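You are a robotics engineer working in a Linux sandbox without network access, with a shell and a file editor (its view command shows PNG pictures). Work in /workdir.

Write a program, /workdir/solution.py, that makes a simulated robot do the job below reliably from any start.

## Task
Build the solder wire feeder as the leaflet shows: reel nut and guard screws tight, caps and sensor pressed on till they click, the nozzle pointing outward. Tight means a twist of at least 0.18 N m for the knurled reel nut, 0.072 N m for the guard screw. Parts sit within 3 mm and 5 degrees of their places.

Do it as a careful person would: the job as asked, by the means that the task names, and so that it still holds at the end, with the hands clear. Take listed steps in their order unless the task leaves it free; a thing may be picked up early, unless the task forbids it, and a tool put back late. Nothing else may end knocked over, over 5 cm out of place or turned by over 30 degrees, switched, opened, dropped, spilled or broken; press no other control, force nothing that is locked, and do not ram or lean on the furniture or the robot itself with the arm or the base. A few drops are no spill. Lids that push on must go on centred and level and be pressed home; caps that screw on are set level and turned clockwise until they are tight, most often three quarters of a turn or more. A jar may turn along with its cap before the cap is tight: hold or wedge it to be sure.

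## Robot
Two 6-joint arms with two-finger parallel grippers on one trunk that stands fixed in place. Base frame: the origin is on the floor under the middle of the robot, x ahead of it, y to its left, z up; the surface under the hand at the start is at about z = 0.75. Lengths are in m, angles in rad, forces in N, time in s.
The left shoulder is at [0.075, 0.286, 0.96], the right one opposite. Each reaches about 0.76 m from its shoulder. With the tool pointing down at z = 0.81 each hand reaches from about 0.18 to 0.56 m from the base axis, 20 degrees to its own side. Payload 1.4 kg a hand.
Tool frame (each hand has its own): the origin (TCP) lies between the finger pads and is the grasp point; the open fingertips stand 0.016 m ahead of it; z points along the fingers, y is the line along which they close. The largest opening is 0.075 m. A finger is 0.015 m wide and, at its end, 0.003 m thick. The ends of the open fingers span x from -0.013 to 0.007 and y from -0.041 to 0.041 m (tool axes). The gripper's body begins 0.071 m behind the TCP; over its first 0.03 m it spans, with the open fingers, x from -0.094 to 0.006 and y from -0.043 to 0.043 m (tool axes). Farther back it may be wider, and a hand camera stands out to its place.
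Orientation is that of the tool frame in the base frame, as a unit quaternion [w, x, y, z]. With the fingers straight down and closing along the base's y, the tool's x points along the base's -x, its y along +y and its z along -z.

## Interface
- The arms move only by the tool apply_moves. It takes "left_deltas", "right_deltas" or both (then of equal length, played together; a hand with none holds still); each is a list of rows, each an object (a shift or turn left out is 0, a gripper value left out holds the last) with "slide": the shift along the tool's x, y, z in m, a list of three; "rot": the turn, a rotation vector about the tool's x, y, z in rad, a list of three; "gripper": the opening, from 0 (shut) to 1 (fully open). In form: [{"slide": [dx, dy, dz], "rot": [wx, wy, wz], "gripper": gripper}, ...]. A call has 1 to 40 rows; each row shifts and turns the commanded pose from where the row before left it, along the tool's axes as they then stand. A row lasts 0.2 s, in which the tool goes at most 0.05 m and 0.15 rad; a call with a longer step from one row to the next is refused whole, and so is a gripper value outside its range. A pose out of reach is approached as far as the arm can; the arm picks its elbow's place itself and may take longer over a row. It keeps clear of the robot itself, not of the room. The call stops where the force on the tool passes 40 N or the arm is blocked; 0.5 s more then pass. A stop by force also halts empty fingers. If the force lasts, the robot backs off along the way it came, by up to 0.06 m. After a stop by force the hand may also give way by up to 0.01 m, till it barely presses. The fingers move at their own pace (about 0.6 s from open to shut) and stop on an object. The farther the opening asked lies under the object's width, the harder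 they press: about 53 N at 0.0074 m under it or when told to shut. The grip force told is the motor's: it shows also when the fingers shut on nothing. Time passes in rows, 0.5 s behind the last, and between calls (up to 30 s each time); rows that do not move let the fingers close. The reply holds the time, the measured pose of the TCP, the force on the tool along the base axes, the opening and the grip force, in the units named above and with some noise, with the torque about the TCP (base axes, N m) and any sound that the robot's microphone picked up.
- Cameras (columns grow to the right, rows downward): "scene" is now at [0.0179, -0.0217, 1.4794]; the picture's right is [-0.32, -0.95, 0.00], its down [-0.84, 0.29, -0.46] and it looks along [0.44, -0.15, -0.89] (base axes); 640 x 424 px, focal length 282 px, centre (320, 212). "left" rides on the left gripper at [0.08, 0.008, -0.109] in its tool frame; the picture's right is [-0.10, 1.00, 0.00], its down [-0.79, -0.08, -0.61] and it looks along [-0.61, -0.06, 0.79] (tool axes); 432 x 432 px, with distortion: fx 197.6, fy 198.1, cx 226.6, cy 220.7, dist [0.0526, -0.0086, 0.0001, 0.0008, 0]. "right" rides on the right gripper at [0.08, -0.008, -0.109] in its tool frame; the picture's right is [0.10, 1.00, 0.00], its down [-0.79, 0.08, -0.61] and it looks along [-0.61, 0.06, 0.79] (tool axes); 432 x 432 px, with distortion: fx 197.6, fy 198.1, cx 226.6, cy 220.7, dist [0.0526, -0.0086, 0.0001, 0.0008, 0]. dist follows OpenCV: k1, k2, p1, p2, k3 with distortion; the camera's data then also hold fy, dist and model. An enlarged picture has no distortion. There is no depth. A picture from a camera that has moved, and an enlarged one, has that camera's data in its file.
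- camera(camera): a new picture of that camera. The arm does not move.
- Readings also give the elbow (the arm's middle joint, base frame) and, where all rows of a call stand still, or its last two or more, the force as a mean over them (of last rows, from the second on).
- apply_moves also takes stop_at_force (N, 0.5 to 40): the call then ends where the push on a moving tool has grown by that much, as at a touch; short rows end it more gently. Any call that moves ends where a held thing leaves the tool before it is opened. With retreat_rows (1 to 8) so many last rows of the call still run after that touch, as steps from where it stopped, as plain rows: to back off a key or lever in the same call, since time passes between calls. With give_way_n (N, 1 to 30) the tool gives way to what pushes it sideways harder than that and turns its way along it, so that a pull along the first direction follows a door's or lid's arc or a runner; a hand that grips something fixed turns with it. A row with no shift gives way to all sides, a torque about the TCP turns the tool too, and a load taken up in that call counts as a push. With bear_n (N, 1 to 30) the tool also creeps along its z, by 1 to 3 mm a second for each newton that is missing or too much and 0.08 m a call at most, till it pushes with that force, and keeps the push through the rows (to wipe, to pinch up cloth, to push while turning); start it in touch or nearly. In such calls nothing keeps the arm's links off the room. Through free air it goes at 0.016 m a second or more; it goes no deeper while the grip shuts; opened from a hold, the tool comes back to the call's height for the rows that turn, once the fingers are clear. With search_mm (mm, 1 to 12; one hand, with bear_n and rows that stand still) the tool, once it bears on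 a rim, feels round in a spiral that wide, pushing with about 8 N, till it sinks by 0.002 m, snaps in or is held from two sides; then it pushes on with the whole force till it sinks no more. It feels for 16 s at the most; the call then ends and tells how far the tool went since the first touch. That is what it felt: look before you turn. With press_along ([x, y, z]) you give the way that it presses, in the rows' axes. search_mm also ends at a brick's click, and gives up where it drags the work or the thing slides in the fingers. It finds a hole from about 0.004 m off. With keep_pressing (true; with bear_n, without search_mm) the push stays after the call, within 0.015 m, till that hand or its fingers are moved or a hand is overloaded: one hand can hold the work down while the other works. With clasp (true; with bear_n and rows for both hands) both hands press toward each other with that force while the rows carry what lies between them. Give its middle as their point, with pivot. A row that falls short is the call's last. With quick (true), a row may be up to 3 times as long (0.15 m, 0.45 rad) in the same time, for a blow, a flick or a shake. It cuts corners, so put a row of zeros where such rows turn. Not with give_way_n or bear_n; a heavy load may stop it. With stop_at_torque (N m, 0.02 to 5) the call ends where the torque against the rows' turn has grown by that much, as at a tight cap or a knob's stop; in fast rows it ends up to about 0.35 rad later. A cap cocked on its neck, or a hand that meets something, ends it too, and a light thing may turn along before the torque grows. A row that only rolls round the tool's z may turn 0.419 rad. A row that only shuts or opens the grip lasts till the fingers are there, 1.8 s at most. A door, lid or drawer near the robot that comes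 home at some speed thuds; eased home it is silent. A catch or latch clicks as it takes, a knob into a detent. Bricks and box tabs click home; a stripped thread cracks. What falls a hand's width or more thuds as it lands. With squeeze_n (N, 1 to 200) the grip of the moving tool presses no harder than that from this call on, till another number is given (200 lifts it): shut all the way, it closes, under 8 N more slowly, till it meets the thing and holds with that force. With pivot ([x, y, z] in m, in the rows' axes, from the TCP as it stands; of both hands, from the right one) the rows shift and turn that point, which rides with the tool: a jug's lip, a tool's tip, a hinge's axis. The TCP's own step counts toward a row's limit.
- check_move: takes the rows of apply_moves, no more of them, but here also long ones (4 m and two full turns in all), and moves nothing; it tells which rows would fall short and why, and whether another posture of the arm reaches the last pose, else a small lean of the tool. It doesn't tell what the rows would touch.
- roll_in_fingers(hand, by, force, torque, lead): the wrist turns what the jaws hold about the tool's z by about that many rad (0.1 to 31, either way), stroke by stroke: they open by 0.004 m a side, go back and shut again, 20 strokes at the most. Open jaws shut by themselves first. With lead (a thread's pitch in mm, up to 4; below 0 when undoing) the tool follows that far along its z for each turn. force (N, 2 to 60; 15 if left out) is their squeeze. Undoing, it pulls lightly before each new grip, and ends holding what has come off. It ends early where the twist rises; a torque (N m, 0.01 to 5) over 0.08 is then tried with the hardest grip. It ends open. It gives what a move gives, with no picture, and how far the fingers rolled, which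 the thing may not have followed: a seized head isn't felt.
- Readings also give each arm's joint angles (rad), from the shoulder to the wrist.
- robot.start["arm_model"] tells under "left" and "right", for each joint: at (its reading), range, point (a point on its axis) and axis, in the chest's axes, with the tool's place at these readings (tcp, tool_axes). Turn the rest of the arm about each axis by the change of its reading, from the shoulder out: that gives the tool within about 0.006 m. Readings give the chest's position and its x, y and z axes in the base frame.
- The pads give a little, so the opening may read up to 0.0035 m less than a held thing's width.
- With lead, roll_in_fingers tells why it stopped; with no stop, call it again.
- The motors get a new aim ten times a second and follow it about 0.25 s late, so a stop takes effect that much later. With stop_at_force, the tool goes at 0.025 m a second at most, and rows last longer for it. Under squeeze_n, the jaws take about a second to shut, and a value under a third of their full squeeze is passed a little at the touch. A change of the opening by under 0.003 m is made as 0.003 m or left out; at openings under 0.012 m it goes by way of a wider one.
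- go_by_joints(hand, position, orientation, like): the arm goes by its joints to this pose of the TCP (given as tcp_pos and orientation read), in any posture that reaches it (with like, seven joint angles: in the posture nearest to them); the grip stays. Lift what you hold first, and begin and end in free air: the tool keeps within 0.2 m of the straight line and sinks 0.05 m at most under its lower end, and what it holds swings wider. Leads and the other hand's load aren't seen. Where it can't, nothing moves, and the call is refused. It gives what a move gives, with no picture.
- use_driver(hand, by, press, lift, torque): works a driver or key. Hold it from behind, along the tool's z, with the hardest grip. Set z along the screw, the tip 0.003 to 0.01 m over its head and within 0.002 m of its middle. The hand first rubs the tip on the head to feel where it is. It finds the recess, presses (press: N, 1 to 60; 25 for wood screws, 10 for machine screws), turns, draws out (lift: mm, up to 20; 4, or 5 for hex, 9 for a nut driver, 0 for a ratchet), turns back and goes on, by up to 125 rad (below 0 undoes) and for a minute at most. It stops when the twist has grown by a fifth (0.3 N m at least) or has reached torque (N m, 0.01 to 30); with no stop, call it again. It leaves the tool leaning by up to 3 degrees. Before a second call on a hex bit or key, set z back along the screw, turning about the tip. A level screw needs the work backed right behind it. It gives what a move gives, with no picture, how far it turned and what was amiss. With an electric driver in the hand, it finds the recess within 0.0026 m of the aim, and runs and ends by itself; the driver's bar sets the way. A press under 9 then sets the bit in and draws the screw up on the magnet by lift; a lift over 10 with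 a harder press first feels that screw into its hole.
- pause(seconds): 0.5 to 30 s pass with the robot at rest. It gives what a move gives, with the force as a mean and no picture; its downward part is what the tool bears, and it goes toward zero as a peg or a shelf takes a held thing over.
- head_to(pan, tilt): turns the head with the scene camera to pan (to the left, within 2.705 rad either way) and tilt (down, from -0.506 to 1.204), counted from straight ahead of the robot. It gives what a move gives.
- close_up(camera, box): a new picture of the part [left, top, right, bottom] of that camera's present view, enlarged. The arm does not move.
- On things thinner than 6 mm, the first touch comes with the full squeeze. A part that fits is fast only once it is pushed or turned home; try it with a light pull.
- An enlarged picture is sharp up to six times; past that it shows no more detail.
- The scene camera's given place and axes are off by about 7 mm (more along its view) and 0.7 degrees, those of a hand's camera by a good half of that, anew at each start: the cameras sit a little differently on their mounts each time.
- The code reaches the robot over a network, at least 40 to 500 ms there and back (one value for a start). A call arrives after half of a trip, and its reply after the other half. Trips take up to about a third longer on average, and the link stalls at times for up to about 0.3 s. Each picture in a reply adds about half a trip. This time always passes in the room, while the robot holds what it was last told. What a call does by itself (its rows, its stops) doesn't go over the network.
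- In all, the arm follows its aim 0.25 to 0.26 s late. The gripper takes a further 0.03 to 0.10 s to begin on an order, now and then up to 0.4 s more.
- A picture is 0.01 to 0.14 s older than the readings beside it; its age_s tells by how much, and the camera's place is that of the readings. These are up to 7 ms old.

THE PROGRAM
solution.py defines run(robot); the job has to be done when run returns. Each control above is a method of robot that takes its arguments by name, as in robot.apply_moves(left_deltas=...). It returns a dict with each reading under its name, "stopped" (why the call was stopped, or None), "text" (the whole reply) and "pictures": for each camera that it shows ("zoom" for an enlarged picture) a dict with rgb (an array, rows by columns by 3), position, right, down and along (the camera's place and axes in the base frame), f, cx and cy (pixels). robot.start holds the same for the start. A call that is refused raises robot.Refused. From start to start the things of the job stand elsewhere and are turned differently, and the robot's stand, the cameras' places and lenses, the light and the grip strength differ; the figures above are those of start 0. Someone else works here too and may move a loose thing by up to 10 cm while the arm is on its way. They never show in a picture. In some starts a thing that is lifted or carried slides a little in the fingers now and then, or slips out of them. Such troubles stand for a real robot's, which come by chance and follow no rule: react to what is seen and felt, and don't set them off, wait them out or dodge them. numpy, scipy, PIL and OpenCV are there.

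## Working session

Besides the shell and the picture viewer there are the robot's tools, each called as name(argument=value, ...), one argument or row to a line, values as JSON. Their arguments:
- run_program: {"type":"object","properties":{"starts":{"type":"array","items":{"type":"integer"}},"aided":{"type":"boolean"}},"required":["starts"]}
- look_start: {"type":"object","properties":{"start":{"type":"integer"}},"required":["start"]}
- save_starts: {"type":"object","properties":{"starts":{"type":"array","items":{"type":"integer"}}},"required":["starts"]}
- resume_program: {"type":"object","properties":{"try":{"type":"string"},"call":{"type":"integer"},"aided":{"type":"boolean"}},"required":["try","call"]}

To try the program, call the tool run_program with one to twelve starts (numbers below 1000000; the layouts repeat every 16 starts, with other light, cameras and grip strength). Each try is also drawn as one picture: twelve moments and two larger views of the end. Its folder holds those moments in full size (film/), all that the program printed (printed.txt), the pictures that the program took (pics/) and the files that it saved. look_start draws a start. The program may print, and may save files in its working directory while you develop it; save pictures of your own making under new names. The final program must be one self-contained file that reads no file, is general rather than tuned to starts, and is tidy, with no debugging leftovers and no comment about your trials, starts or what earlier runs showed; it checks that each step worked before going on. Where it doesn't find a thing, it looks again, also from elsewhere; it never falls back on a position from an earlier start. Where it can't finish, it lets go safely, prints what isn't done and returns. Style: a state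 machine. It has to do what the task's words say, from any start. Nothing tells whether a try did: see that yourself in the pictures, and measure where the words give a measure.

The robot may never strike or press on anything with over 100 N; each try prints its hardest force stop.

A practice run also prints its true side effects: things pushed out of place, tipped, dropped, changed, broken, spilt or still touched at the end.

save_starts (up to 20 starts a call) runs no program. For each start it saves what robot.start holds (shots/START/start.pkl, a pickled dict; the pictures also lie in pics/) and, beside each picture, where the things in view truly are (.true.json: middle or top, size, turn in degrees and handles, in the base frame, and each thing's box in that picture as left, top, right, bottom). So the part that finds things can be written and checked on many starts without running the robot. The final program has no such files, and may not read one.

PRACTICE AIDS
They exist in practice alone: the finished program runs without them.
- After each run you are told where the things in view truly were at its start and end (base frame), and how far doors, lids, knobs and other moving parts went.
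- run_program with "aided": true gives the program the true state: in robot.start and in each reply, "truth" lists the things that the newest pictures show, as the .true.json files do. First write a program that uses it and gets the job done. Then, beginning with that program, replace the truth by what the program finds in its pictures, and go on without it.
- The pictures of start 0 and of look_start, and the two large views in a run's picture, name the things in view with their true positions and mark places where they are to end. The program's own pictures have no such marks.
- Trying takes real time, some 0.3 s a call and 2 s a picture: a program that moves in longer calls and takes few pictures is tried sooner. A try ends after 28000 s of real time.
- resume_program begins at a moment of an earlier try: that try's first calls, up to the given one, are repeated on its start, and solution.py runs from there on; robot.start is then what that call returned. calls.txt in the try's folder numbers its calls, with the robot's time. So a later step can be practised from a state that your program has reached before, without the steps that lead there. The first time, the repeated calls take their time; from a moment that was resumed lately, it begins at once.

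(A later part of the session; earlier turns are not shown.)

run_program(
  starts=[134,126,100,98],
)

```text
start 134: the program ran to its end; ended at 1941 s after 813 calls; force stops 0; side effects: none; picture: runs/045_start134/film.png
truly, at the start (base frame, m): feeder chassis middle [0.56, -0.227, 0.806], turned 125.0 degrees; brake disc middle [0.554, 0.08, 0.754], turned -107.0 degrees; solder wire reel middle [0.44, 0.046, 0.768], turned 127.0 degrees; reel collar middle [0.467, 0.122, 0.755], turned 167.0 degrees; drive roller middle [0.373, -0.179, 0.756], turned 31.0 degrees; pinch roller middle [0.327, -0.286, 0.756], turned -45.0 degrees; inlet guide middle [0.624, -0.033, 0.764], turned 176.0 degrees; outlet nozzle middle [0.667, 0.111, 0.764], turned 169.0 degrees; roller guard middle [0.4, -0.537, 0.754], turned 140.0 degrees; knurled reel nut middle [0.356, -0.115, 0.757], turned -168.0 degrees; roller cap middle [0.412, -0.365, 0.755], turned -82.0 degrees; roller cap middle [0.405, -0.309, 0.755], turned 14.0 degrees; wire sensor middle [0.412, -0.062, 0.758], turned 57.0 degrees; guard screw middle [0.469, -0.487, 0.753], turned 119.0 degrees; guard screw middle [0.562, -0.451, 0.753], turned 154.0 degrees; electric cross screwdriver middle [0.614, -0.42, 0.909], turned -90.0 degrees
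truly, at the end (base frame, m): feeder chassis middle [0.56, -0.227, 0.806], turned 124.0 degrees; brake disc middle [0.604, -0.289, 0.802], turned -164.0 degrees; solder wire reel middle [0.603, -0.289, 0.824], turned 86.0 degrees; reel collar middle [0.604, -0.289, 0.847], turned 126.0 degrees; drive roller middle [0.524, -0.196, 0.806], turned 65.0 degrees; inlet guide middle [0.555, -0.219, 0.802], turned 125.0 degrees; outlet nozzle middle [0.507, -0.148, 0.802], turned 125.0 degrees; roller guard middle [0.534, -0.189, 0.83], turned 124.0 degrees; knurled reel nut middle [0.603, -0.289, 0.859], turned -101.0 degrees; wire sensor middle [0.574, -0.246, 0.807], turned 124.0 degrees; guard screw middle [0.505, -0.209, 0.83], turned 178.0 degrees
truly, parts that move: electric cross screwdriver shaft turns from 0 (shut) to 360 (open) degrees: -0 at the start, -0 to -0 on the way, -0 at the end; way bar (green end pushed in: it drives in; red: o slides from -5 (shut) to 5 (open) mm: 5 at the start, 5 to 5 on the way, 5 at the end
  116 s  The pinch roller is on.
  149 s  The drive roller is on.
  188 s  The roller cap is on.
  198 s  The roller cap isn't to be had where it was seen.
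  268 s  The roller cap is on.
  327 s  The sensor is on.
  360 s  The inlet guide is on.
  397 s  The nozzle hasn't gone on.
  415 s  The nozzle is on.
  462 s  The guard is on.
  561 s  The guard screw is on.
  682 s  The guard screw hasn't gone on.
  709 s  The guard screw hasn't gone on.
  734 s  The guard screw hasn't gone on.
  760 s  The guard screw hasn't gone on.
  789 s  The guard screw is on.
 1136 s  The guard screw is tight.
 1408 s  The guard screw is tight.
 1451 s  The brake disc is on.
 1498 s  The reel is on.
 1550 s  The collar is on.
 1610 s  The reel nut is on.
 1927 s  The reel nut is tight.
The feeder is built.

start 126: the program ran to its end; ended at 2413 s after 683 calls; force stops 0; side effects: none; picture: runs/045_start126/film.png
truly, at the start (base frame, m): feeder chassis middle [0.525, -0.134, 0.806], turned 177.0 degrees; brake disc middle [0.608, 0.008, 0.754], turned -86.0 degrees; solder wire reel middle [0.601, 0.278, 0.768], turned -91.0 degrees; reel collar middle [0.402, 0.276, 0.755], turned 150.0 degrees; drive roller middle [0.403, -0.382, 0.756], turned -173.0 degrees; pinch roller middle [0.524, -0.409, 0.756], turned -84.0 degrees; inlet guide middle [0.447, 0.028, 0.764], turned -75.0 degrees; outlet nozzle middle [0.626, 0.111, 0.764], turned -66.0 degrees; roller guard middle [0.513, -0.514, 0.754], turned -46.0 degrees; knurled reel nut middle [0.366, 0.031, 0.757], turned -137.0 degrees; roller cap middle [0.329, -0.203, 0.755], turned -125.0 degrees; roller cap middle [0.374, -0.304, 0.755], turned -19.0 degrees; wire sensor middle [0.444, 0.103, 0.758], turned -76.0 degrees; cross screwdriver middle [0.615, -0.403, 0.851], turned -90.0 degrees; electric cross screwdriver middle [0.614, -0.32, 0.909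], turned -90.0 degrees; way bar (green end pushed in: it drives in; red: o middle [0.609, -0.32, 0.858], slid to 0.005 (shut -0.005, open 0.005)
truly, at the end (base frame, m): feeder chassis middle [0.525, -0.134, 0.806], turned 177.0 degrees; brake disc middle [0.608, 0.008, 0.754], turned -86.0 degrees; solder wire reel middle [0.601, 0.278, 0.768], turned -91.0 degrees; reel collar middle [0.402, 0.276, 0.755], turned 150.0 degrees; drive roller middle [0.479, -0.144, 0.806], turned -63.0 degrees; pinch roller middle [0.481, -0.119, 0.806], turned 92.0 degrees; inlet guide middle [0.516, -0.133, 0.802], turned -4.0 degrees; outlet nozzle middle [0.408, -0.261, 0.758], turned 31.0 degrees; roller guard middle [0.402, -0.272, 0.771], turned 113.0 degrees; knurled reel nut middle [0.366, 0.031, 0.757], turned -137.0 degrees; roller cap middle [0.479, -0.144, 0.817], turned -59.0 degrees; wire sensor middle [0.549, -0.135, 0.807], turned -3.0 degrees; guard screw middle [0.35, -0.118, 0.753], turned -9.0 degrees
truly, parts that move: way bar (green end pushed in: it drives in; red: o slides from -5 (shut) to 5 (open) mm: 5 at the start, 5 to 5 on the way, 5 at the end; electric cross screwdriver shaft turns from 0 (shut) to 360 (open) degrees: -0 at the start, -0 to -0 on the way, -0 at the end
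  101 s  The pinch roller isn't to be had where it was seen.
  186 s  The pinch roller is on.
  232 s  The drive roller is on.
  273 s  The roller cap is on.
  322 s  The roller cap is on.
  413 s  The sensor is on.
  453 s  The inlet guide is on.
  547 s  The nozzle is on.
  592 s  The guard is on.
  691 s  The guard screw hasn't gone on.
  738 s  The guard isn't in its place.
  832 s  The guard has slipped from the fingers.
 1005 s  The guard isn't to be had where it was seen.
 1919 s  The guard isn't to be had where it was seen.
Stopped: the chassis or the guard isn't found. Not done: fit the guard, fit the guard screw, fit the guard screw, tighten the guard screw, tighten the guard screw, fit the brake disc, fit the reel, fit the collar, fit the reel nut, tighten the reel nut.

start 100: the program ran to its end; ended at 1799 s after 682 calls; force stops 0; side effects: none; picture: runs/045_start100/film.png
truly, at the start (base frame, m): feeder chassis middle [0.445, -0.212, 0.806], turned -90.0 degrees; brake disc middle [0.309, -0.224, 0.754], turned 178.0 degrees; solder wire reel middle [0.581, -0.057, 0.768], turned 80.0 degrees; reel collar middle [0.442, 0.004, 0.755], turned 77.0 degrees; drive roller middle [0.484, -0.528, 0.756], turned -147.0 degrees; pinch roller middle [0.363, -0.235, 0.756], turned 39.0 degrees; inlet guide middle [0.266, -0.168, 0.764], turned 122.0 degrees; outlet nozzle middle [0.584, -0.273, 0.764], turned -138.0 degrees; roller guard middle [0.382, -0.392, 0.754], turned 85.0 degrees; knurled reel nut middle [0.491, -0.053, 0.757], turned 109.0 degrees; roller cap middle [0.326, -0.285, 0.755], turned 57.0 degrees; wire sensor middle [0.358, -0.023, 0.758], turned 53.0 degrees; electric cross screwdriver middle [0.564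, -0.42, 0.909], turned -90.0 degrees; way bar (green end pushed in: it drives in; red: o middle [0.559, -0.42, 0.858], slid to 0.005 (shut -0.005, open 0.005); electric cross screwdriver shaft middle [0.565, -0.42, 0.805], turned to -0.0 degrees (shut 0.0, open 360.0); cross screwdriver middle [0.565, -0.503, 0.851], turned -90.0 degrees
truly, at the end (base frame, m): feeder chassis middle [0.445, -0.212, 0.806], turned -90.0 degrees; brake disc middle [0.445, -0.136, 0.802], turned 162.0 degrees; solder wire reel middle [0.445, -0.136, 0.824], turned 110.0 degrees; reel collar middle [0.445, -0.136, 0.847], turned -118.0 degrees; drive roller middle [0.458, -0.258, 0.806], turned -30.0 degrees; pinch roller middle [0.433, -0.258, 0.806], turned -97.0 degrees; inlet guide middle [0.445, -0.222, 0.802], turned 90.0 degrees; outlet nozzle middle [0.445, -0.308, 0.802], turned -90.0 degrees; roller guard middle [0.445, -0.258, 0.83], turned 90.0 degrees; knurled reel nut middle [0.445, -0.136, 0.859], turned 80.0 degrees; roller cap middle [0.457, -0.258, 0.817], turned 102.0 degrees; wire sensor middle [0.445, -0.188, 0.807], turned 90.0 degrees; guard screw middle [0.409, -0.258, 0.83], turned 80.0 degrees; guard screw middle [0.481, -0.258, 0.83], turned -48.0 degrees; electric cross screwdriver middle [0.564, -0.42, 0.909], turned -90.0 degrees; cross screwdriver middle [0.565, -0.503, 0.851], turned -90.0 degrees
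truly, parts that move: way bar (green end pushed in: it drives in; red: o slides from -5 (shut) to 5 (open) mm: 5 at the start, 5 to 5 on the way, 5 at the end; electric cross screwdriver shaft turns from 0 (shut) to 360 (open) degrees: -0 at the start, -0 to -0 on the way, -0 at the end
  131 s  The pinch roller is on.
  178 s  The drive roller is on.
  217 s  The roller cap is on.
  256 s  The roller cap is on.
  278 s  The sensor isn't to be had where it was seen.
  416 s  The sensor is on.
  450 s  The inlet guide is on.
  483 s  The nozzle is on.
  526 s  The guard is on.
  625 s  The guard screw is on.
  703 s  The grip on the guard screw didn't work out.
  801 s  The guard screw is on.
 1072 s  The guard screw is tight.
 1322 s  The guard screw is tight.
 1365 s  The brake disc is on.
 1406 s  The reel is on.
 1462 s  The collar is on.
 1531 s  The reel nut is on.
 1782 s  The reel nut is tight.
The feeder is built.

start 98: the program ran to its end; ended at 1625 s after 631 calls; force stops 0; side effects: none; picture: runs/045_start98/film.png
truly, at the start (base frame, m): feeder chassis middle [0.41, -0.144, 0.806], turned -88.0 degrees; brake disc middle [0.234, 0.043, 0.754], turned 33.0 degrees; solder wire reel middle [0.534, -0.147, 0.768], turned 125.0 degrees; reel collar middle [0.303, -0.09, 0.755], turned -42.0 degrees; drive roller middle [0.513, -0.031, 0.756], turned 23.0 degrees; pinch roller middle [0.505, -0.236, 0.756], turned 152.0 degrees; inlet guide middle [0.454, 0.026, 0.764], turned 178.0 degrees; outlet nozzle middle [0.487, 0.081, 0.764], turned -131.0 degrees; roller guard middle [0.31, -0.419, 0.754], turned 0.0 degrees; knurled reel nut middle [0.338, 0.279, 0.757], turned 46.0 degrees; roller cap middle [0.295, 0.054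, 0.755], turned 21.0 degrees; roller cap middle [0.232, -0.151, 0.755], turned 61.0 degrees; wire sensor middle [0.339, 0.015, 0.758], turned 70.0 degrees; guard screw middle [0.277, -0.039, 0.753], turned 7.0 degrees; guard screw middle [0.377, -0.523, 0.753], turned 53.0 degrees; cross screwdriver middle [0.515, -0.403, 0.851], turned -90.0 degrees
truly, at the end (base frame, m): feeder chassis middle [0.409, -0.143, 0.806], turned -88.0 degrees; brake disc middle [0.407, -0.067, 0.802], turned 125.0 degrees; solder wire reel middle [0.407, -0.068, 0.824], turned 127.0 degrees; reel collar middle [0.407, -0.068, 0.847], turned -8.0 degrees; drive roller middle [0.423, -0.189, 0.806], turned -28.0 degrees; pinch roller middle [0.399, -0.19, 0.806], turned 108.0 degrees; inlet guide middle [0.41, -0.154, 0.802], turned -88.0 degrees; outlet nozzle middle [0.413, -0.239, 0.802], turned -88.0 degrees; roller guard middle [0.411, -0.189, 0.83], turned 92.0 degrees; knurled reel nut middle [0.406, -0.068, 0.859], turned 123.0 degrees; roller cap middle [0.399, -0.19, 0.817], turned -2.0 degrees; roller cap middle [0.424, -0.189, 0.817], turned 18.0 degrees; wire sensor middle [0.409, -0.119, 0.807], turned 92.0 degrees; guard screw middle [0.447, -0.188, 0.83], turned 97.0 degrees; guard screw middle [0.375, -0.191, 0.83], turned 106.0 degrees; cross screwdriver middle [0.515, -0.403, 0.851], turned -90.0 degrees
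truly, parts that move: way bar (green end pushed in: it drives in; red: o slides from -5 (shut) to 5 (open) mm: 5 at the start, 5 to 5 on the way, 5 at the end; electric cross screwdriver shaft turns from 0 (shut) to 360 (open) degrees: -0 at the start, -0 to -0 on the way, -0 at the end
  127 s  The pinch roller is on.
  162 s  The drive roller is on.
  199 s  The roller cap is on.
  237 s  The roller cap is on.
  303 s  The sensor hasn't gone on.
  322 s  The sensor is on.
  362 s  The inlet guide is on.
  432 s  The nozzle is on.
  480 s  The guard is on.
  537 s  The guard screw is on.
  628 s  The guard screw is on.
  884 s  The guard screw is tight.
 1153 s  The guard screw is tight.
 1206 s  The brake disc is on.
 1255 s  The reel is on.
 1294 s  The collar hasn't gone on.
 1317 s  The collar is on.
 1379 s  The reel nut is on.
 1609 s  The reel nut is tight.
The feeder is built.
```

```bash
cd /workdir && cat t72.py && ls runs/045_start126/ && ls runs/045_start126/pics | wc -l && awk 'NR>=215 && NR<=330' runs/045_start126/calls.txt | cut -c1-200
```

```text
import sys,glob,json,cv2,numpy as np,os
# t72.py RUN t0 t1 [cols scale skip] : the run's zoom pictures between two times
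r=glob.glob('/workdir/runs/%s*'%sys.argv[1])[0]; t0,t1=map(float,sys.argv[2:4]); cols=int(sys.argv[4]) if sys.argv[4:] else 6; sc=float(sys.argv[5]) if sys.argv[5:] else .55
calls=[l.split() for l in open(r+'/calls.txt')]
F=sorted([f for f in glob.glob(r+'/pics/*.png') if not os.path.basename(f).startswith('000')],key=lambda f:int(os.path.basename(f).split('_')[0]))
P=[c for c in calls if c[3] in('close_up','camera')]
assert len(P)==len(F),(len(P),len(F))
ims=[]
for c,f in zip(P,F):
    if t0<=float(c[1])<=t1:
        im=cv2.imread(f)
        if im.shape[1]!=432 and not os.environ.get('ALL'): continue
        im=cv2.resize(im,(432,432*im.shape[0]//im.shape[1])); im=np.pad(im,((0,432-im.shape[0]),(0,0),(0,0)))
        cv2.putText(im,'%s %ss #%s'%(c[0],c[1][:-2],os.path.basename(f).split('_')[0]),(4,28),0,.9,(0,255,255),2); ims.append(im)
while len(ims)%cols: ims.append(0*ims[0])
M=np.vstack([np.hstack(ims[i:i+cols]) for i in range(0,len(ims),cols)])
cv2.imwrite('/workdir/tmp/%s.png'%os.environ.get('O','a'),cv2.resize(M,None,fx=sc,fy=sc,interpolation=cv2.INTER_AREA)); print(len(ims))
calls.txt
film
film.png
pics
printed.txt
solution.py
616
215 492.2 s close_up
216 495.4 s apply_moves
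217 495.7 s close_up
218 497.9 s apply_moves
219 500.3 s apply_moves
220 501.9 s apply_moves
221 503.1 s apply_moves
222 504.9 s apply_moves
223 509.6 s apply_moves
224 514.6 s apply_moves
225 515.0 s close_up
226 518.4 s apply_moves
227 520.0 s apply_moves
228 521.6 s apply_moves
229 522.7 s apply_moves
230 524.5 s apply_moves
231 528.7 s apply_moves
232 528.9 s close_up
233 529.8 s close_up
234 534.2 s apply_moves
235 535.8 s apply_moves
236 537.4 s apply_moves
237 538.9 s apply_moves
238 541.1 s apply_moves
239 542.6 s apply_moves
240 544.2 s apply_moves
241 545.4 s apply_moves
242 547.2 s apply_moves
243 547.5 s close_up
244 550.2 s close_up
245 556.2 s apply_moves
246 556.5 s close_up
247 559.4 s apply_moves
248 560.9 s apply_moves
249 563.3 s apply_moves
250 564.9 s apply_moves
251 566.5 s apply_moves
252 568.0 s apply_moves
253 569.6 s apply_moves
254 571.3 s apply_moves
255 573.1 s apply_moves
256 579.4 s apply_moves
257 579.7 s close_up
258 580.7 s close_up
259 585.8 s apply_moves
260 587.8 s apply_moves
261 589.4 s apply_moves
262 590.6 s apply_moves
263 592.4 s apply_moves
264 592.6 s close_up
265 596.1 s close_up
266 604.5 s apply_moves
267 604.8 s close_up
268 607.4 s apply_moves
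269 609.0 s apply_moves
270 611.6 s apply_moves
271 613.2 s apply_moves
272 613.5 s close_up
273 616.0 s apply_moves
274 617.5 s apply_moves
275 619.1 s apply_moves
276 620.7 s apply_moves
277 622.0 s apply_moves
278 623.8 s apply_moves
279 627.8 s apply_moves
280 628.1 s close_up
281 630.2 s apply_moves
282 632.6 s apply_moves
283 634.2 s apply_moves
284 635.4 s apply_moves
285 637.2 s apply_moves
286 643.2 s apply_moves
287 643.4 s close_up
288 645.8 s apply_moves
289 647.4 s apply_moves
290 649.0 s apply_moves
291 651.4 s apply_moves
292 653.0 s apply_moves
293 653.3 s close_up
294 655.8 s apply_moves
295 657.4 s apply_moves
296 658.9 s apply_moves
297 660.5 s apply_moves
298 661.7 s apply_moves
299 663.5 s apply_moves
300 663.7 s camera
301 670.3 s apply_moves
302 670.6 s close_up
303 675.6 s apply_moves
304 675.9 s close_up
305 677.0 s close_up
306 681.0 s close_up
307 683.8 s apply_moves
308 685.4 s apply_moves
309 687.0 s apply_moves
310 688.7 s apply_moves
311 690.7 s apply_moves
312 690.9 s close_up
313 694.8 s close_up
314 697.9 s apply_moves
315 698.1 s camera
316 702.5 s apply_moves
317 702.8 s close_up
318 708.1 s apply_moves
319 708.4 s close_up
320 709.5 s close_up
321 713.6 s close_up
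322 721.4 s apply_moves
323 721.7 s close_up
324 724.0 s apply_moves
325 726.3 s apply_moves
326 727.9 s apply_moves
327 729.1 s apply_moves
328 730.9 s apply_moves
329 731.1 s close_up
330 734.5 s close_up
```

View /workdir/runs/045_start126/film.png

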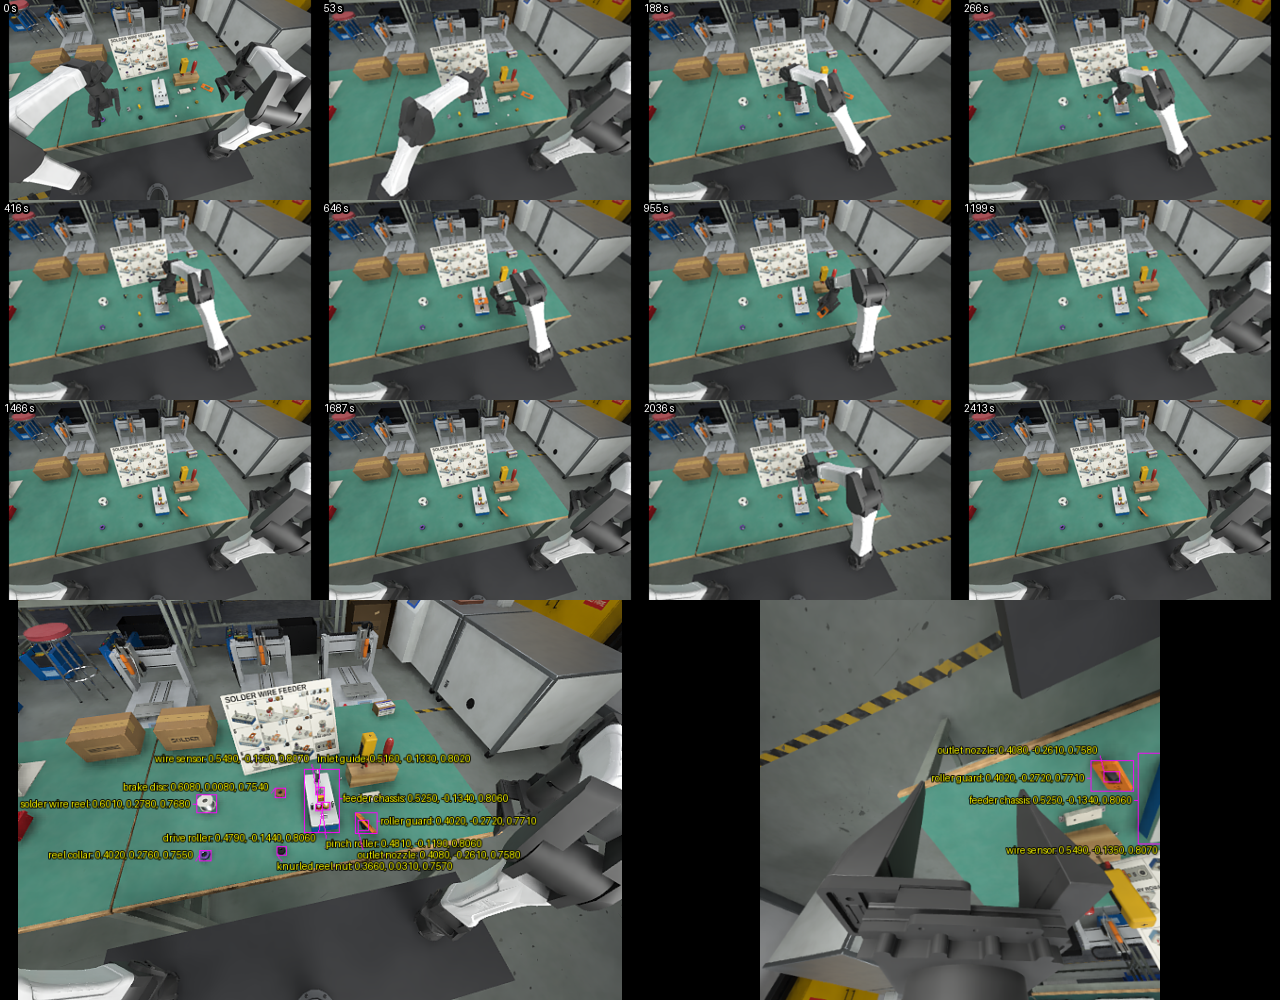

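```bash
cd /workdir && export OMP_NUM_THREADS=1 && O=a python t72.py 045_start126 450 700 6 .55 && O=b python t72.py 045_start126 700 1010 6 .5 && cat src/j_job.py
```

```text
30
24
# ---------------------------------------------------------------- the job

PECKS = np.array([(0, 0), (1, 0), (-1, 0), (0, 1), (0, -1), (2, 0), (-2, 0)])
MOST_BUMPS, MOST_SECONDS = 3, 3600


class Job(Cell):
    """The state machine. Each state is a method that returns the next one."""

    def __init__(self, robot):
        super().__init__(robot)
        self.todo, self.tries, self.barred, self.refuted, self.trouble = list(STEPS), Counter(), [], [], None
        self.picture = self.found = self.hiding = self.looks = self.perches = self.last_seen = None
        self.arm = self.part = self.move = self.turning = self.target = self.sighted = self.shown = None
        self.aside = self.peck = self.nudge = None

    def advance(self, state):
        try:
            if self.todo and not self.trouble and self.link.bumps > MOST_BUMPS:
                raise Stuck("the arm keeps running into something")
            if self.todo and not self.trouble and self.link.reply["time_s"] > MOST_SECONDS:
                raise Stuck("the job is taking too long")
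            return state()
        except Stuck as trouble:
            if self.trouble:
                return self.report
            self.trouble = trouble
            return self.give_up

    @property
    def step(self):
        return self.todo[0]

    @property
    def tightening(self):
        return self.step.pitch > 0 and self.todo.count(self.step) == 1

    def tell(self, news):
        print(f"{self.link.reply['time_s']:5.0f} s  {news.format(self.step.kind.name)}.")

    def tick_off(self):
        self.tell("The {} is tight" if self.tightening else "The {} is on")
        self.todo.pop(0)

    def count(self, what):
        """Count something that happens within the present step, and tell how often it has."""
        self.tries[len(self.todo), what] += 1
        return self.tries[len(self.todo), what]

    def attempt(self, failure, most):
        count = self.count(failure)
        if count > most:
            raise Stuck(failure.format(self.step.kind.name))
        return count

    def wanted(self):
        """How many parts of each kind have to be lying about."""
        kinds = Counter(step.kind for step in dict.fromkeys(self.todo) if step not in self.fitted)
        return kinds - Counter(arm.holding for arm in self.arms)

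    def missing(self):
        return self.wanted() - Counter(part.kind for part in self.loose)

    def planner(self, part):
        relief = self.relief(part)
        spots = free_spots(relief, self.bench, part.kind.shape.radius)
        return Planner(self.arms, relief, part.kind, self.step.goals(self.chassis), self.step.rise, spots, self.barred)

    def best_move(self, part):
        planner, frame = self.planner(part), part.lying(self.level)
        move = planner.plan(frame)
        return move if move.cost < np.inf else planner.snatch(frame, self.relief())

    def still_holds(self):
        return self.arm.width > max(self.move.width - 4 * MM, EMPTY)

    def is_astray(self, seen):
        """Whether the present step's part, seen in that pose on the chassis, sits wrongly."""
        step, place = self.step, self.fitted[self.step]
        off = (seen - place)[:3, 3]
        if step is GUARD_PLATE:
            return norm(off[:2]) > 1.8 * MM or off[2] > 2.2 * MM or gap(seen, place)[1] > 0.07
        if step.kind is SCREW and not self.tightening:
            return off[2] > 0 or np.any(self.sight_guard(self.arm, step)[1])
        return off[2] > (3 if step.pitch else 4.5) * MM and not step.clicks

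    def carry(self, rise):
        """Carry the held part to that height over its goal and see how it sits in the fingers; true if all went well."""
        arm, tool = self.arm, self.move.goal @ inv(self.arm.held)
        if self.still_holds() and not self.go(arm, shift(z=rise) @ tool):
            self.barred += [(arm, tool)] * self.still_holds()
            return False
        if self.still_holds():
            self.sight_held(arm)
        return self.still_holds()

    def let_go(self, rise):
        arm = self.arm
        arm.glide(arm.tool, trust=0.0)
        arm.grip(self.relief().roomy(arm.tool, self.move.opening))
        arm.holding = None
        arm.glide(arm.tool_at(ascent(arm, arm.joints, arm.tool[2, 3] + rise)[-1]))

    # ---- states: finding out where things are

    def begin(self):
        rows = {arm.name + "_deltas": arm.rows([np.linspace(arm.joints, PARKED, 30)]) for arm in self.arms}
        count = max(map(len, rows.values()))
        self.link("apply_moves", **{key: some + [{}] * (count - len(some)) for key, some in rows.items()})
        self.link("head_to", **HEAD)
        for arm in self.arms:
            arm.aim = arm.read
            if not (arm.find_camera() or arm.find_camera()):
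                raise Stuck("a hand's camera doesn't show its fingers")
        return self.survey

    def survey(self):
        """Take the whole bench in from the head, and find the chassis there."""
        self.attempt("the chassis or the {} isn't found", 8)
        for arm in self.arms:
            self.park(arm)
        self.picture = self.scene_picture()
        coarse, fine = self.from_above(self.picture)
        self.bench = bench_outline(fine, self.level)
        stand = find_tool_stand(coarse, fine, self.level)
        if stand and stand.quality > (0.4 if self.stand is None else 0.75):
            self.stand = stand.pose
        before = None if self.hiding is None else self.chassis
        found = find_chassis(coarse, fine, self.level, self.assembly(), self.on_bench(), before)
        if found.quality < 0.55:
            return self.survey
        if before is not None and np.less(gap(found.pose, before), (0.006, 0.03)).all():
            return self.take_stock
        self.found = found.pose
        self.calibration.place_chassis(found.pose, 0.012, 0.02)
        unknown = fine.cover([self.bench]) & ~fine.green & ~fine.mask(self.things(), 8)
        self.clutter = slabs_of_clutter(fine, unknown, self.level)
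        return self.calibrate if before is None else self.take_stock

    def calibrate(self):
        """See the chassis from several postures of each arm, which shows how arms and head are really set."""
        deck = apply(self.chassis, rectangle(200, 80, DECK + 8) * MM)
        for arm in self.arms:
            earlier = []
            for proof in (0.78, 0.78, 0.78, 0.78, 0.72, 0.66):
                goal, _ = self.vantage(arm, deck, earlier)
                if goal is None or len(earlier) == 3:
                    break
                self.go(arm, goal)
                span = 0.02 if earlier else 0.045
                if self.sight_chassis(arm, apply(self.chassis, CHASSIS.cloud), span, proof) is not None:
                    earlier.append(arm.joints)
            if not earlier:
                return self.survey
        self.scene_fix = self.chassis @ inv(self.found) @ self.scene_fix
        if self.stand is not None:
            self.stand = self.chassis @ inv(self.found) @ self.stand
        return self.take_stock

    def take_stock(self):
        """Find the loose parts in the head's picture; known ones that it doesn't show are kept in mind."""
        _, view = self.from_above(self.picture)
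        known, self.loose, self.picture, self.bench = self.loose, [], None, bench_outline(view, self.level)
        found, left = find_parts(view, list(self.wanted()), self.bench, self.things())
        found = [(score - 0.25 * sum(norm(frame[:2, 3] - spot[:2]) < 0.02 for spot in self.refuted), Part(kind, frame))
                 for score, kind, frame in found]
        for part in [part for score, part in sorted(found, key=lambda one: -one[0]) if score > 0.4] + known:
            if self.missing()[part.kind] and all(norm(part.middle - other.middle) > 0.012 for other in self.loose):
                self.loose.append(part)
        self.clutter = slabs_of_clutter(view, left, self.level)
        points, odds = self.hiding_places(view, left)
        if self.last_seen is not None:
            odds *= 1 + 20 * np.exp(-(norm(points[:, :2] - self.last_seen[:2], axis=1) / 0.1) ** 2)
        self.hiding, self.looks = (points, odds), 0
        if not self.tries[len(self.todo), "fell"]:
            return self.search
        spots = apply(self.chassis, np.array([(x, 0, DECK) for x in (46, -20, -80, 90)]) * MM)
        self.perches = sorted(spots, key=lambda spot: -norm(spot - self.last_seen))
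        return self.search_chassis

    def search_chassis(self):
        """A part that has come off its place or slipped from the fingers may lie on the chassis."""
        if not self.perches or not self.missing()[self.step.kind]:
            return self.search
        spot = self.perches.pop()
        points = circle(0.08, spot[2] + 0.02, spot, 12)
        (goal, shown), arm = max(((self.vantage(arm, points), arm) for arm in self.arms), key=lambda one: one[0][1].sum())
        if shown.any() and self.go(arm, goal):
            self.sight_chassis(arm, apply(self.chassis, CHASSIS.cloud), 0.008, 0.5)
            self.sight_perch(arm, self.step.kind, spot)
        return self.search_chassis

    def search(self):
        """Look with a hand's camera for what the head's has missed."""
        points, odds = self.hiding
        if not self.missing() or any(arm.holding for arm in self.arms) or not (odds > 0.02).any() or self.looks > 10:
            return self.choose
        sample = points[self.random.choice(len(points), 300, p=odds / odds.sum())]
        close = norm(sample[:, None] - sample, axis=-1) < 0.07
        sample = sample[close[close.sum(1).argmax()]][:40]
        (goal, shown), arm = max(((self.vantage(arm, sample), arm) for arm in self.arms), key=lambda one: one[0][1].sum())
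        odds[norm(points[:, None] - sample, axis=-1).min(1) < 0.015] *= 0.4
        self.looks += 1 if shown.any() else 0.3
        if not shown.any():
            return self.search
        self.go(arm, goal)
        view, middle = arm.look(sample[shown], 0.025), sample[shown].mean(0)
        patch = overlap(circle(0.26, self.level, middle, 12), self.bench)
        found, _ = find_parts(view, list(self.missing()), patch, arm.in_hand() + self.things())
        for score, kind, frame in found:
            if self.missing()[kind] and score > 0.5:
                self.loose.append(Part(kind, frame))
        seen = view.holds(view.pixel(points), 25) & (norm(points - middle, axis=1) < 0.12)
        for shape, frame, _ in arm.in_hand() + self.things():
            seen[seen] = ~shape.hides(apply(inv(frame), view.eye), apply(inv(frame), points[seen]), 3 * MM)
        odds[seen] *= 0.02
        return self.search

    # ---- states: bringing a part to its place

    def choose(self):
        if not self.todo:
            return self.finish
        if self.step in self.fitted:
            return self.fasten if self.step.pitch else self.check
        if self.arm and self.arm.holding:
            return self.replan
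        plans = [(self.best_move(part), part) for part in self.loose if part.kind is self.step.kind]
        if not plans:
            return self.survey
        self.move, self.part = min(plans, key=lambda plan: plan[0].cost)
        if self.move.cost == np.inf:
            self.attempt("the {} can't be reached", 3)
            return self.doubt
        self.arm = self.move.arm
        cramped = self.part.kind is SCREW and self.move.askew is not None
        return self.inspect if cramped and self.part.inspector is not self.arm else self.pick

    def inspect(self):
        """Look at a part from where the view is free, as it isn't from where the hand is to take it."""
        self.attempt("the {} can't be picked up", 24)
        arm, part, shape = self.arm, self.part, self.part.kind.shape
        heights = apply(part.lying(self.level), shape.cloud)[:, 2] + 3 * MM
        top = np.r_[part.middle[:2], heights.max()]
        goal, _ = self.vantage(arm, np.vstack([circle(2 * shape.radius, heights.min(), top, 12), [top] * 6]))
        part.inspector = None
        if goal is None or not self.go(arm, goal) or not self.sight_part(arm, part, 0.02, self.level + MM, 3.5 * MM):
            return self.doubt
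        part.inspector = arm
        return self.choose

    def pick(self):
        self.attempt("the {} can't be picked up", 24)
        part, move, arm, expected = self.part, self.move, self.arm, self.part.pose
        relief, goal = self.relief(part), part.lying(self.level) @ move.approach
        opening = relief.roomy(goal, move.opening) if move.askew is None else move.opening
        if not self.go(arm, shift(z=PICK_RISE) @ goal, opening):
            return self.miss
        if not self.sight_part(arm, part, 0.014, self.level + MM, 3.5 * MM) and part.inspector is not arm:
            return self.inspect
        distance, angle = gap(expected, part.pose)
        goal = part.lying(self.level + MM) @ move.approach
        if angle > 0.2 or distance > 0.003 and self.relief(part).cost(arm, goal[None], opening, 0.0)[0] > move.cost + 1:
            return self.choose
        there = self.reach_round(arm, part, move.approach)
        off = inv(arm.tool) @ part.pose @ move.approach
        if not there or arm.grip(0, squeeze_n=200) < EMPTY:
            return self.miss
        if move.askew is None and abs(arm.width + MM - move.width) > 2.5 * MM:
            return self.miss
        arm.holding, arm.doubt, move.width = part.kind, 1.2 * MM * (part.kind is not SCREW), arm.width + MM
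        arm.held = shift(off[0, 3], 0, off[2, 3]) @ ry(rotvec(off)[1]) @ inv(move.grip)
        self.loose.remove(part)
        self.nudge = None
        arm.glide(shift(z=PICK_RISE) @ arm.tool)
        return self.set_aside if move.goal is None else self.show if move.rest is None else self.stage

    def doubt(self):
        """The part isn't where it was thought to be, or not to be had there: look again, less ready to believe it."""
        self.tell("The {} isn't to be had where it was seen")
        self.loose.remove(self.part)
        self.refuted.append(self.part.middle)
        self.last_seen = self.part.middle
        return self.survey

    def miss(self):
        """Back away from a grip that didn't work out, and prefer others from now on; after a bump, look round again."""
        self.tell("The grip on the {} didn't work out")
        self.barred.append((self.arm, self.part.pose @ self.move.approach))
        self.part.inspector, bumped = None, self.link.stopped_by(OVERLOAD)
        self.let_go(PICK_RISE)
        return self.survey if bumped else self.choose

    def lost(self):
        self.tell("The {} has slipped from the fingers")
        self.arm.holding, self.last_seen = None, self.arm.tool[:3, 3]
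        self.count("fell")
        return self.survey

    def replan(self):
        """The part has slid in the fingers or the chassis has moved: go on from there, if the hand can."""
        if not self.still_holds():
            return self.lost
        move = self.planner(self.part).mount_as_held(self.move)
        if move.cost == np.inf:
            self.barred.append((self.arm, self.move.goal @ self.move.grip))
            return self.set_aside
        self.move = move
        return self.hover

    def set_aside(self):
        if not self.still_holds():
            return self.lost
        self.attempt("the {} can't be put down", 8)
        move = self.planner(self.part).put_down(self.move, self.part.pose[2, :3])
        if move.cost == np.inf:
            raise Stuck("there is no room to put the %s down" % self.part.kind.name)
        self.move = move
        return self.stage

    def stage(self):
        """Set the part down on the bench, to take it anew."""
        arm, move = self.arm, self.move
        if not self.carry(0.02):
            return self.set_aside
        if np.greater(gap(inv(arm.held), move.grip), (0.005, 0.12)).any():
            return self.set_aside
        arm.glide(shift(z=0.007) @ move.goal @ inv(arm.held))
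        arm.touch_down()
        print("put", delta(arm.tool @ arm.held, move.goal), arm.reading("ft_force"))  # DEV
        self.let_go(PICK_RISE)
        self.loose.append(Part(self.part.kind, move.rest))
        return self.finish if self.trouble else self.choose

    def show(self):
        """A screw is too small for the hand's camera to tell how it sits, so the head has a look from the side."""
        arm = self.arm
        if self.step.kind is SCREW and self.still_holds():
            self.sight_profile(arm)
        self.shown = arm.held
        return self.replan if np.greater(gap(inv(arm.held), self.move.grip), (0.005, 0.08)).any() else self.hover

    def hover(self):
        """Hold the part over its place and look at both."""
        self.attempt("the {} can't be brought over its place", 40)
        arm, step, move = self.arm, self.step, self.move
        self.target = inv(self.chassis) @ move.goal
        if not self.carry(step.rise):
            return self.replan
        if step.kind is SCREW and gap(arm.held, self.shown)[0] > 2 * MM and self.count("slid") < 5:
            return self.show
        if step.kind is SCREW:
            self.sighted, self.aside = self.sight_guard(arm, step)
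        else:
            self.sighted, self.aside = self.sight_place(arm, step), np.zeros(3)
        if self.sighted is None:
            return self.survey
        if step is SCREWS[0] and (self.aside is None or self.aside.any()) and self.count("guard off") <= 4:
            self.todo.insert(0, GUARD_PLATE)
            return self.set_aside
        if self.aside is None:
            self.attempt("the guard isn't seen on its posts", 3)
            return self.set_aside
        needed = self.sighted @ self.target @ inv(arm.held)
        return self.replan if np.greater(gap(needed, move.goal @ move.grip), (0.005, 0.08)).any() else self.insert

    def insert(self):
        """Lower the part onto its place; each further try aims a little to another side."""
        arm, step, clicks = self.arm, self.step, self.link.clicks
        tries = self.attempt("the {} won't go on", 3 * len(PECKS)) - 1
        across = unit((self.sighted @ self.target @ inv(arm.held))[:3, 1] * (1, 1, 0))
        peck = step.play * PECKS[tries % len(PECKS)] @ [np.cross(across, UP), across]
        self.peck, self.nudge = peck if self.nudge is None else self.peck + self.nudge, None

        def tool(height):
            return shift(*self.aside + self.peck + (height - step.release) * UP) @ self.sighted @ self.target @ inv(arm.held)

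        def height():
            print("  at", delta(arm.tool, tool(step.release)), arm.reading("ft_force"))  # DEV
            return arm.tool[2, 3] - tool(0)[2, 3] + FLEX * max(arm.push, 0)

        if not arm.settle(tool(step.entry + 3 * MM), 0.6 * MM, 1.5 * MM, 4):
            self.barred.append((arm, tool(step.release)))
            return self.replan
        if step.kind is SCREW:
            arm.glide(tool(step.release), 0.07, 0.0)
            height()  # DEV
            return self.steer
        arm.glide(tool(max(step.entry - 8 * MM, step.release - 3 * MM)), 0.07, 0.0)
        entered = height() < step.entry + (2 if step.shallow else -3) * MM
        if entered and not step.clicks and not step.shallow:
            arm.glide(tool(step.release - 3 * MM), 0.14, 0.0)
        if step.clicks and self.link.clicks == clicks and self.still_holds():
            for force in (18, 24, 30):
                arm.press(force)
                if height() > step.release + 4 * MM or self.link.clicks > clicks or not self.still_holds():
                    break
            arm.press(4)
        seated = self.link.clicks > clicks if step.clicks else entered and height() < step.release + 4 * MM
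        if not self.still_holds():
            return self.release
        if seated and (step is not REEL_NUT or self.thread_catches()):
            return self.release
        return self.withdraw

    def steer(self):
        """The guard gives way to a screw that enters off its middle.

        One that is well in is steered till the guard sits true; one that isn't is drawn back and aimed anew."""
        arm, step, entered = self.arm, self.step, False
        for _ in range(4):
            chassis, off = self.sight_guard(arm, step)
            if off is None or not self.still_holds():
                break
            depth = step.place(chassis, step.entry)[2, 3] - (arm.tool @ arm.held)[2, 3]
            print("   depth", depth)  # DEV
            entered = depth > (2.4 if off.any() else 1.5) * MM
            if not entered:
                self.nudge = -0.8 * MM * unit(off) if off.any() else None
                break
            if depth > 2.5 * MM and not off.any():
                return self.release
            arm.settle(shift(*-off + (depth + step.release - step.entry) * UP) @ arm.tool, 0.5 * MM, MM, 2)
        return self.withdraw if self.still_holds() and not (entered and arm.is_held_down()) else self.release

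    def thread_catches(self):
        """Turn the nut on as far as the hand can, and try it with a light pull."""
        arm, angles = self.arm, radians(np.arange(0, 181, 5))
        tools = turned(arm.aimed, rz(-angles), (arm.tool @ arm.held)[:3, 3])
        free = self.relief().cost(arm, shift(z=5 * MM) @ tools, self.move.opening, 0.025) < 3
        tools[:, 2, 3] -= self.step.pitch * angles / (2 * pi)
        count = 3 + np.argmin(np.r_[free[3:], False])
        arm.play(arm.rows([arm.nearest(tools[:count])], 0.6) + STILL, 0.0, stop_at_torque=self.step.torque / 2)
        print("  caught after", 5 * count, arm.tool[2, 3] - (self.sighted @ self.target @ inv(arm.held))[2, 3], arm.reading("ft_force"))  # DEV
        return arm.is_held_down()

    def withdraw(self):
        """Lift a part that didn't go on; after a round of tries it is put down to be taken anew."""
        self.tell("The {} hasn't gone on")
        arm, height = self.arm, (self.sighted @ self.target)[2, 3] + self.step.rise
        arm.glide(shift(z=height - (arm.tool @ arm.held)[2, 3]) @ arm.aimed, 0.3, 0.0)
        return self.show if self.tries[len(self.todo), "the {} won't go on"] % len(PECKS) else self.set_aside

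    def release(self):
        self.let_go(self.step.rise)
        self.fitted[self.step] = self.target
        return self.check

    def check(self):
        """See that the part sits where it should by now, from elsewhere too if need be."""
        step, arm = self.step, self.arm
        chassis, seen = self.sight_fitted(arm, step)
        if seen is None or step is GUARD_PLATE and self.is_astray(seen):
            goal, _ = self.vantage(arm, apply(self.chassis @ self.fitted[step], step.kind.shape.cloud[::7]) + 3 * MM * UP)
            if goal is not None and self.go(arm, goal):
                chassis, seen = self.sight_fitted(arm, step)
        if chassis is None:
            self.tick_off()
            return self.survey
        if seen is None:
            return self.gone
        if self.is_astray(seen) and self.count("astray") <= 3:
            self.sighted, self.target = chassis, seen
            return self.fasten if self.tightening else self.gone if step is GUARD_PLATE else self.retake
        self.tick_off()
        return self.choose

    def retake(self):
        """Take hold again of a part that sits askew in its place."""
        arm, tool = self.arm, self.sighted @ self.target @ inv(self.arm.held)
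        self.go(arm, shift(z=self.step.rise) @ tool, self.move.opening)
        arm.settle(tool, 1.3 * MM, MM)
        arm.grip(0, squeeze_n=200)
        if self.step.pitch and arm.is_held_down():
            self.let_go(self.step.rise)
            self.tick_off()
            return self.choose
        arm.holding = self.step.kind
        del self.fitted[self.step]
        return self.withdraw

    def gone(self):
        """The part has to be found and set on again."""
        self.tell("The {} isn't in its place")
        if self.tightening:
            self.todo.insert(0, self.step)
        self.last_seen = (self.chassis @ self.fitted.pop(self.step))[:3, 3]
        self.count("fell")
        return self.survey

    # ---- states: tightening

    def fasten(self):
        """Bring the open fingers round a screw's head or the nut."""
        self.attempt("the {} can't be gripped to turn it", 6)
        step, relief = self.step, self.relief(self.step)
        point, width = step.place(self.chassis, step.floor)[:3, 3], step.kind.holds[0][1]
        turning = max((Turning(arm, relief, point, width, tilt) for arm, tilt in product(self.arms, TILTS)),
                      key=lambda one: one.worth)
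        if turning.worth == -np.inf:
            raise Stuck("the %s can't be reached to turn it" % step.kind.name)
        self.turning, self.arm, arm = turning, turning.arm, turning.arm
        print("  turning", arm.name, round(degrees(turning.span)), tilt_of(turning.tool))  # DEV
        self.go(arm, turning.at(0, 0.03), turning.opening)
        self.sighted = self.sight_place(arm, step)
        if self.sighted is None:
            return self.survey
        turning.point = step.place(self.sighted, step.floor)[:3, 3]
        if norm(turning.point - point) > 0.006:
            return self.fasten
        arm.settle(turning.at(0, 0.007), 1.2 * MM, 2 * MM)
        if step.kind is SCREW:
            floor = arm.touch_down()
            print("  floor", floor - turning.point[2], arm.reading("ft_force"))  # DEV
            turning.point[2] = floor + 1.2 * MM
            arm.glide(turning.at(0, 2.5 * MM))
        return self.stroke

    def stroke(self):
        """Turn clockwise once: briskly while it runs free, slowly and with the full grip once it is snug."""
        step, turning, arm = self.step, self.turning, self.arm
        self.attempt("the {} won't come tight", 12 + int(24 * pi / turning.span))
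        arm.settle(turning.at(0), 1.0 * MM, 0.5 * MM)
        if abs(arm.grip(0, squeeze_n=200 if turning.snug else step.squeeze) - turning.width + MM) > 2 * MM:
            arm.grip(turning.opening)
            arm.glide(turning.at(0, 0.03))
            return self.fasten if self.sight_fitted(arm, step)[1] is not None or self.count("unseen") < 3 else self.gone
        span, pace, share = (min(turning.span, 0.9), 0.2, 1.0) if turning.snug else (turning.span, 0.9, 0.6)
        sink = 0.5 * MM + step.pitch * span / (2 * pi)
        arm.play(arm.rows([turning.arc((0, span), (0, -sink))], pace), 0.0, stop_at_torque=share * step.torque)
        angle, resists = turning.angle(), self.link.stopped_by("torque")
        turning.done += angle  # DEV
        print("  turned %.0f of %.0f" % (degrees(angle), degrees(turning.done)), resists, "w%.1f" % (arm.width * 1000), (arm.tool - turning.at(angle))[:3, 3] * 1000, arm.reading("ft_force"), arm.reading("torque") * 100)  # DEV
        tight, turning.snug = turning.snug and resists, resists
        legs = [turning.arc((angle, angle), (0, 4 * MM)), turning.arc((angle, 0), (4 * MM, 4 * MM))]
        arm.play([{"gripper": turning.opening / FULLY_OPEN}] + arm.rows(legs))
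        if not tight:
            return self.stroke
        arm.glide(turning.at(0, 0.03))
        self.fitted[step] = step.place(np.eye(4), step.seat)
        return self.check

    # ---- states: the end

    def give_up(self):
        return self.set_aside if self.arm and self.arm.holding else self.finish

    def finish(self):
        for arm in self.arms:
            self.park(arm)
        return self.report

    def report(self):
        if self.todo:
            undone = [("tighten the " if step in self.fitted or step in self.todo[:k] else "fit the ") + step.kind.name
                      for k, step in enumerate(self.todo)]
            print(f"Stopped: {self.trouble}. Not done: {', '.join(undone)}.")
        else:
            print("The feeder is built.")


def run(robot):
    job = Job(robot)
    state = job.begin
    while state:
        state = job.advance(state)
```

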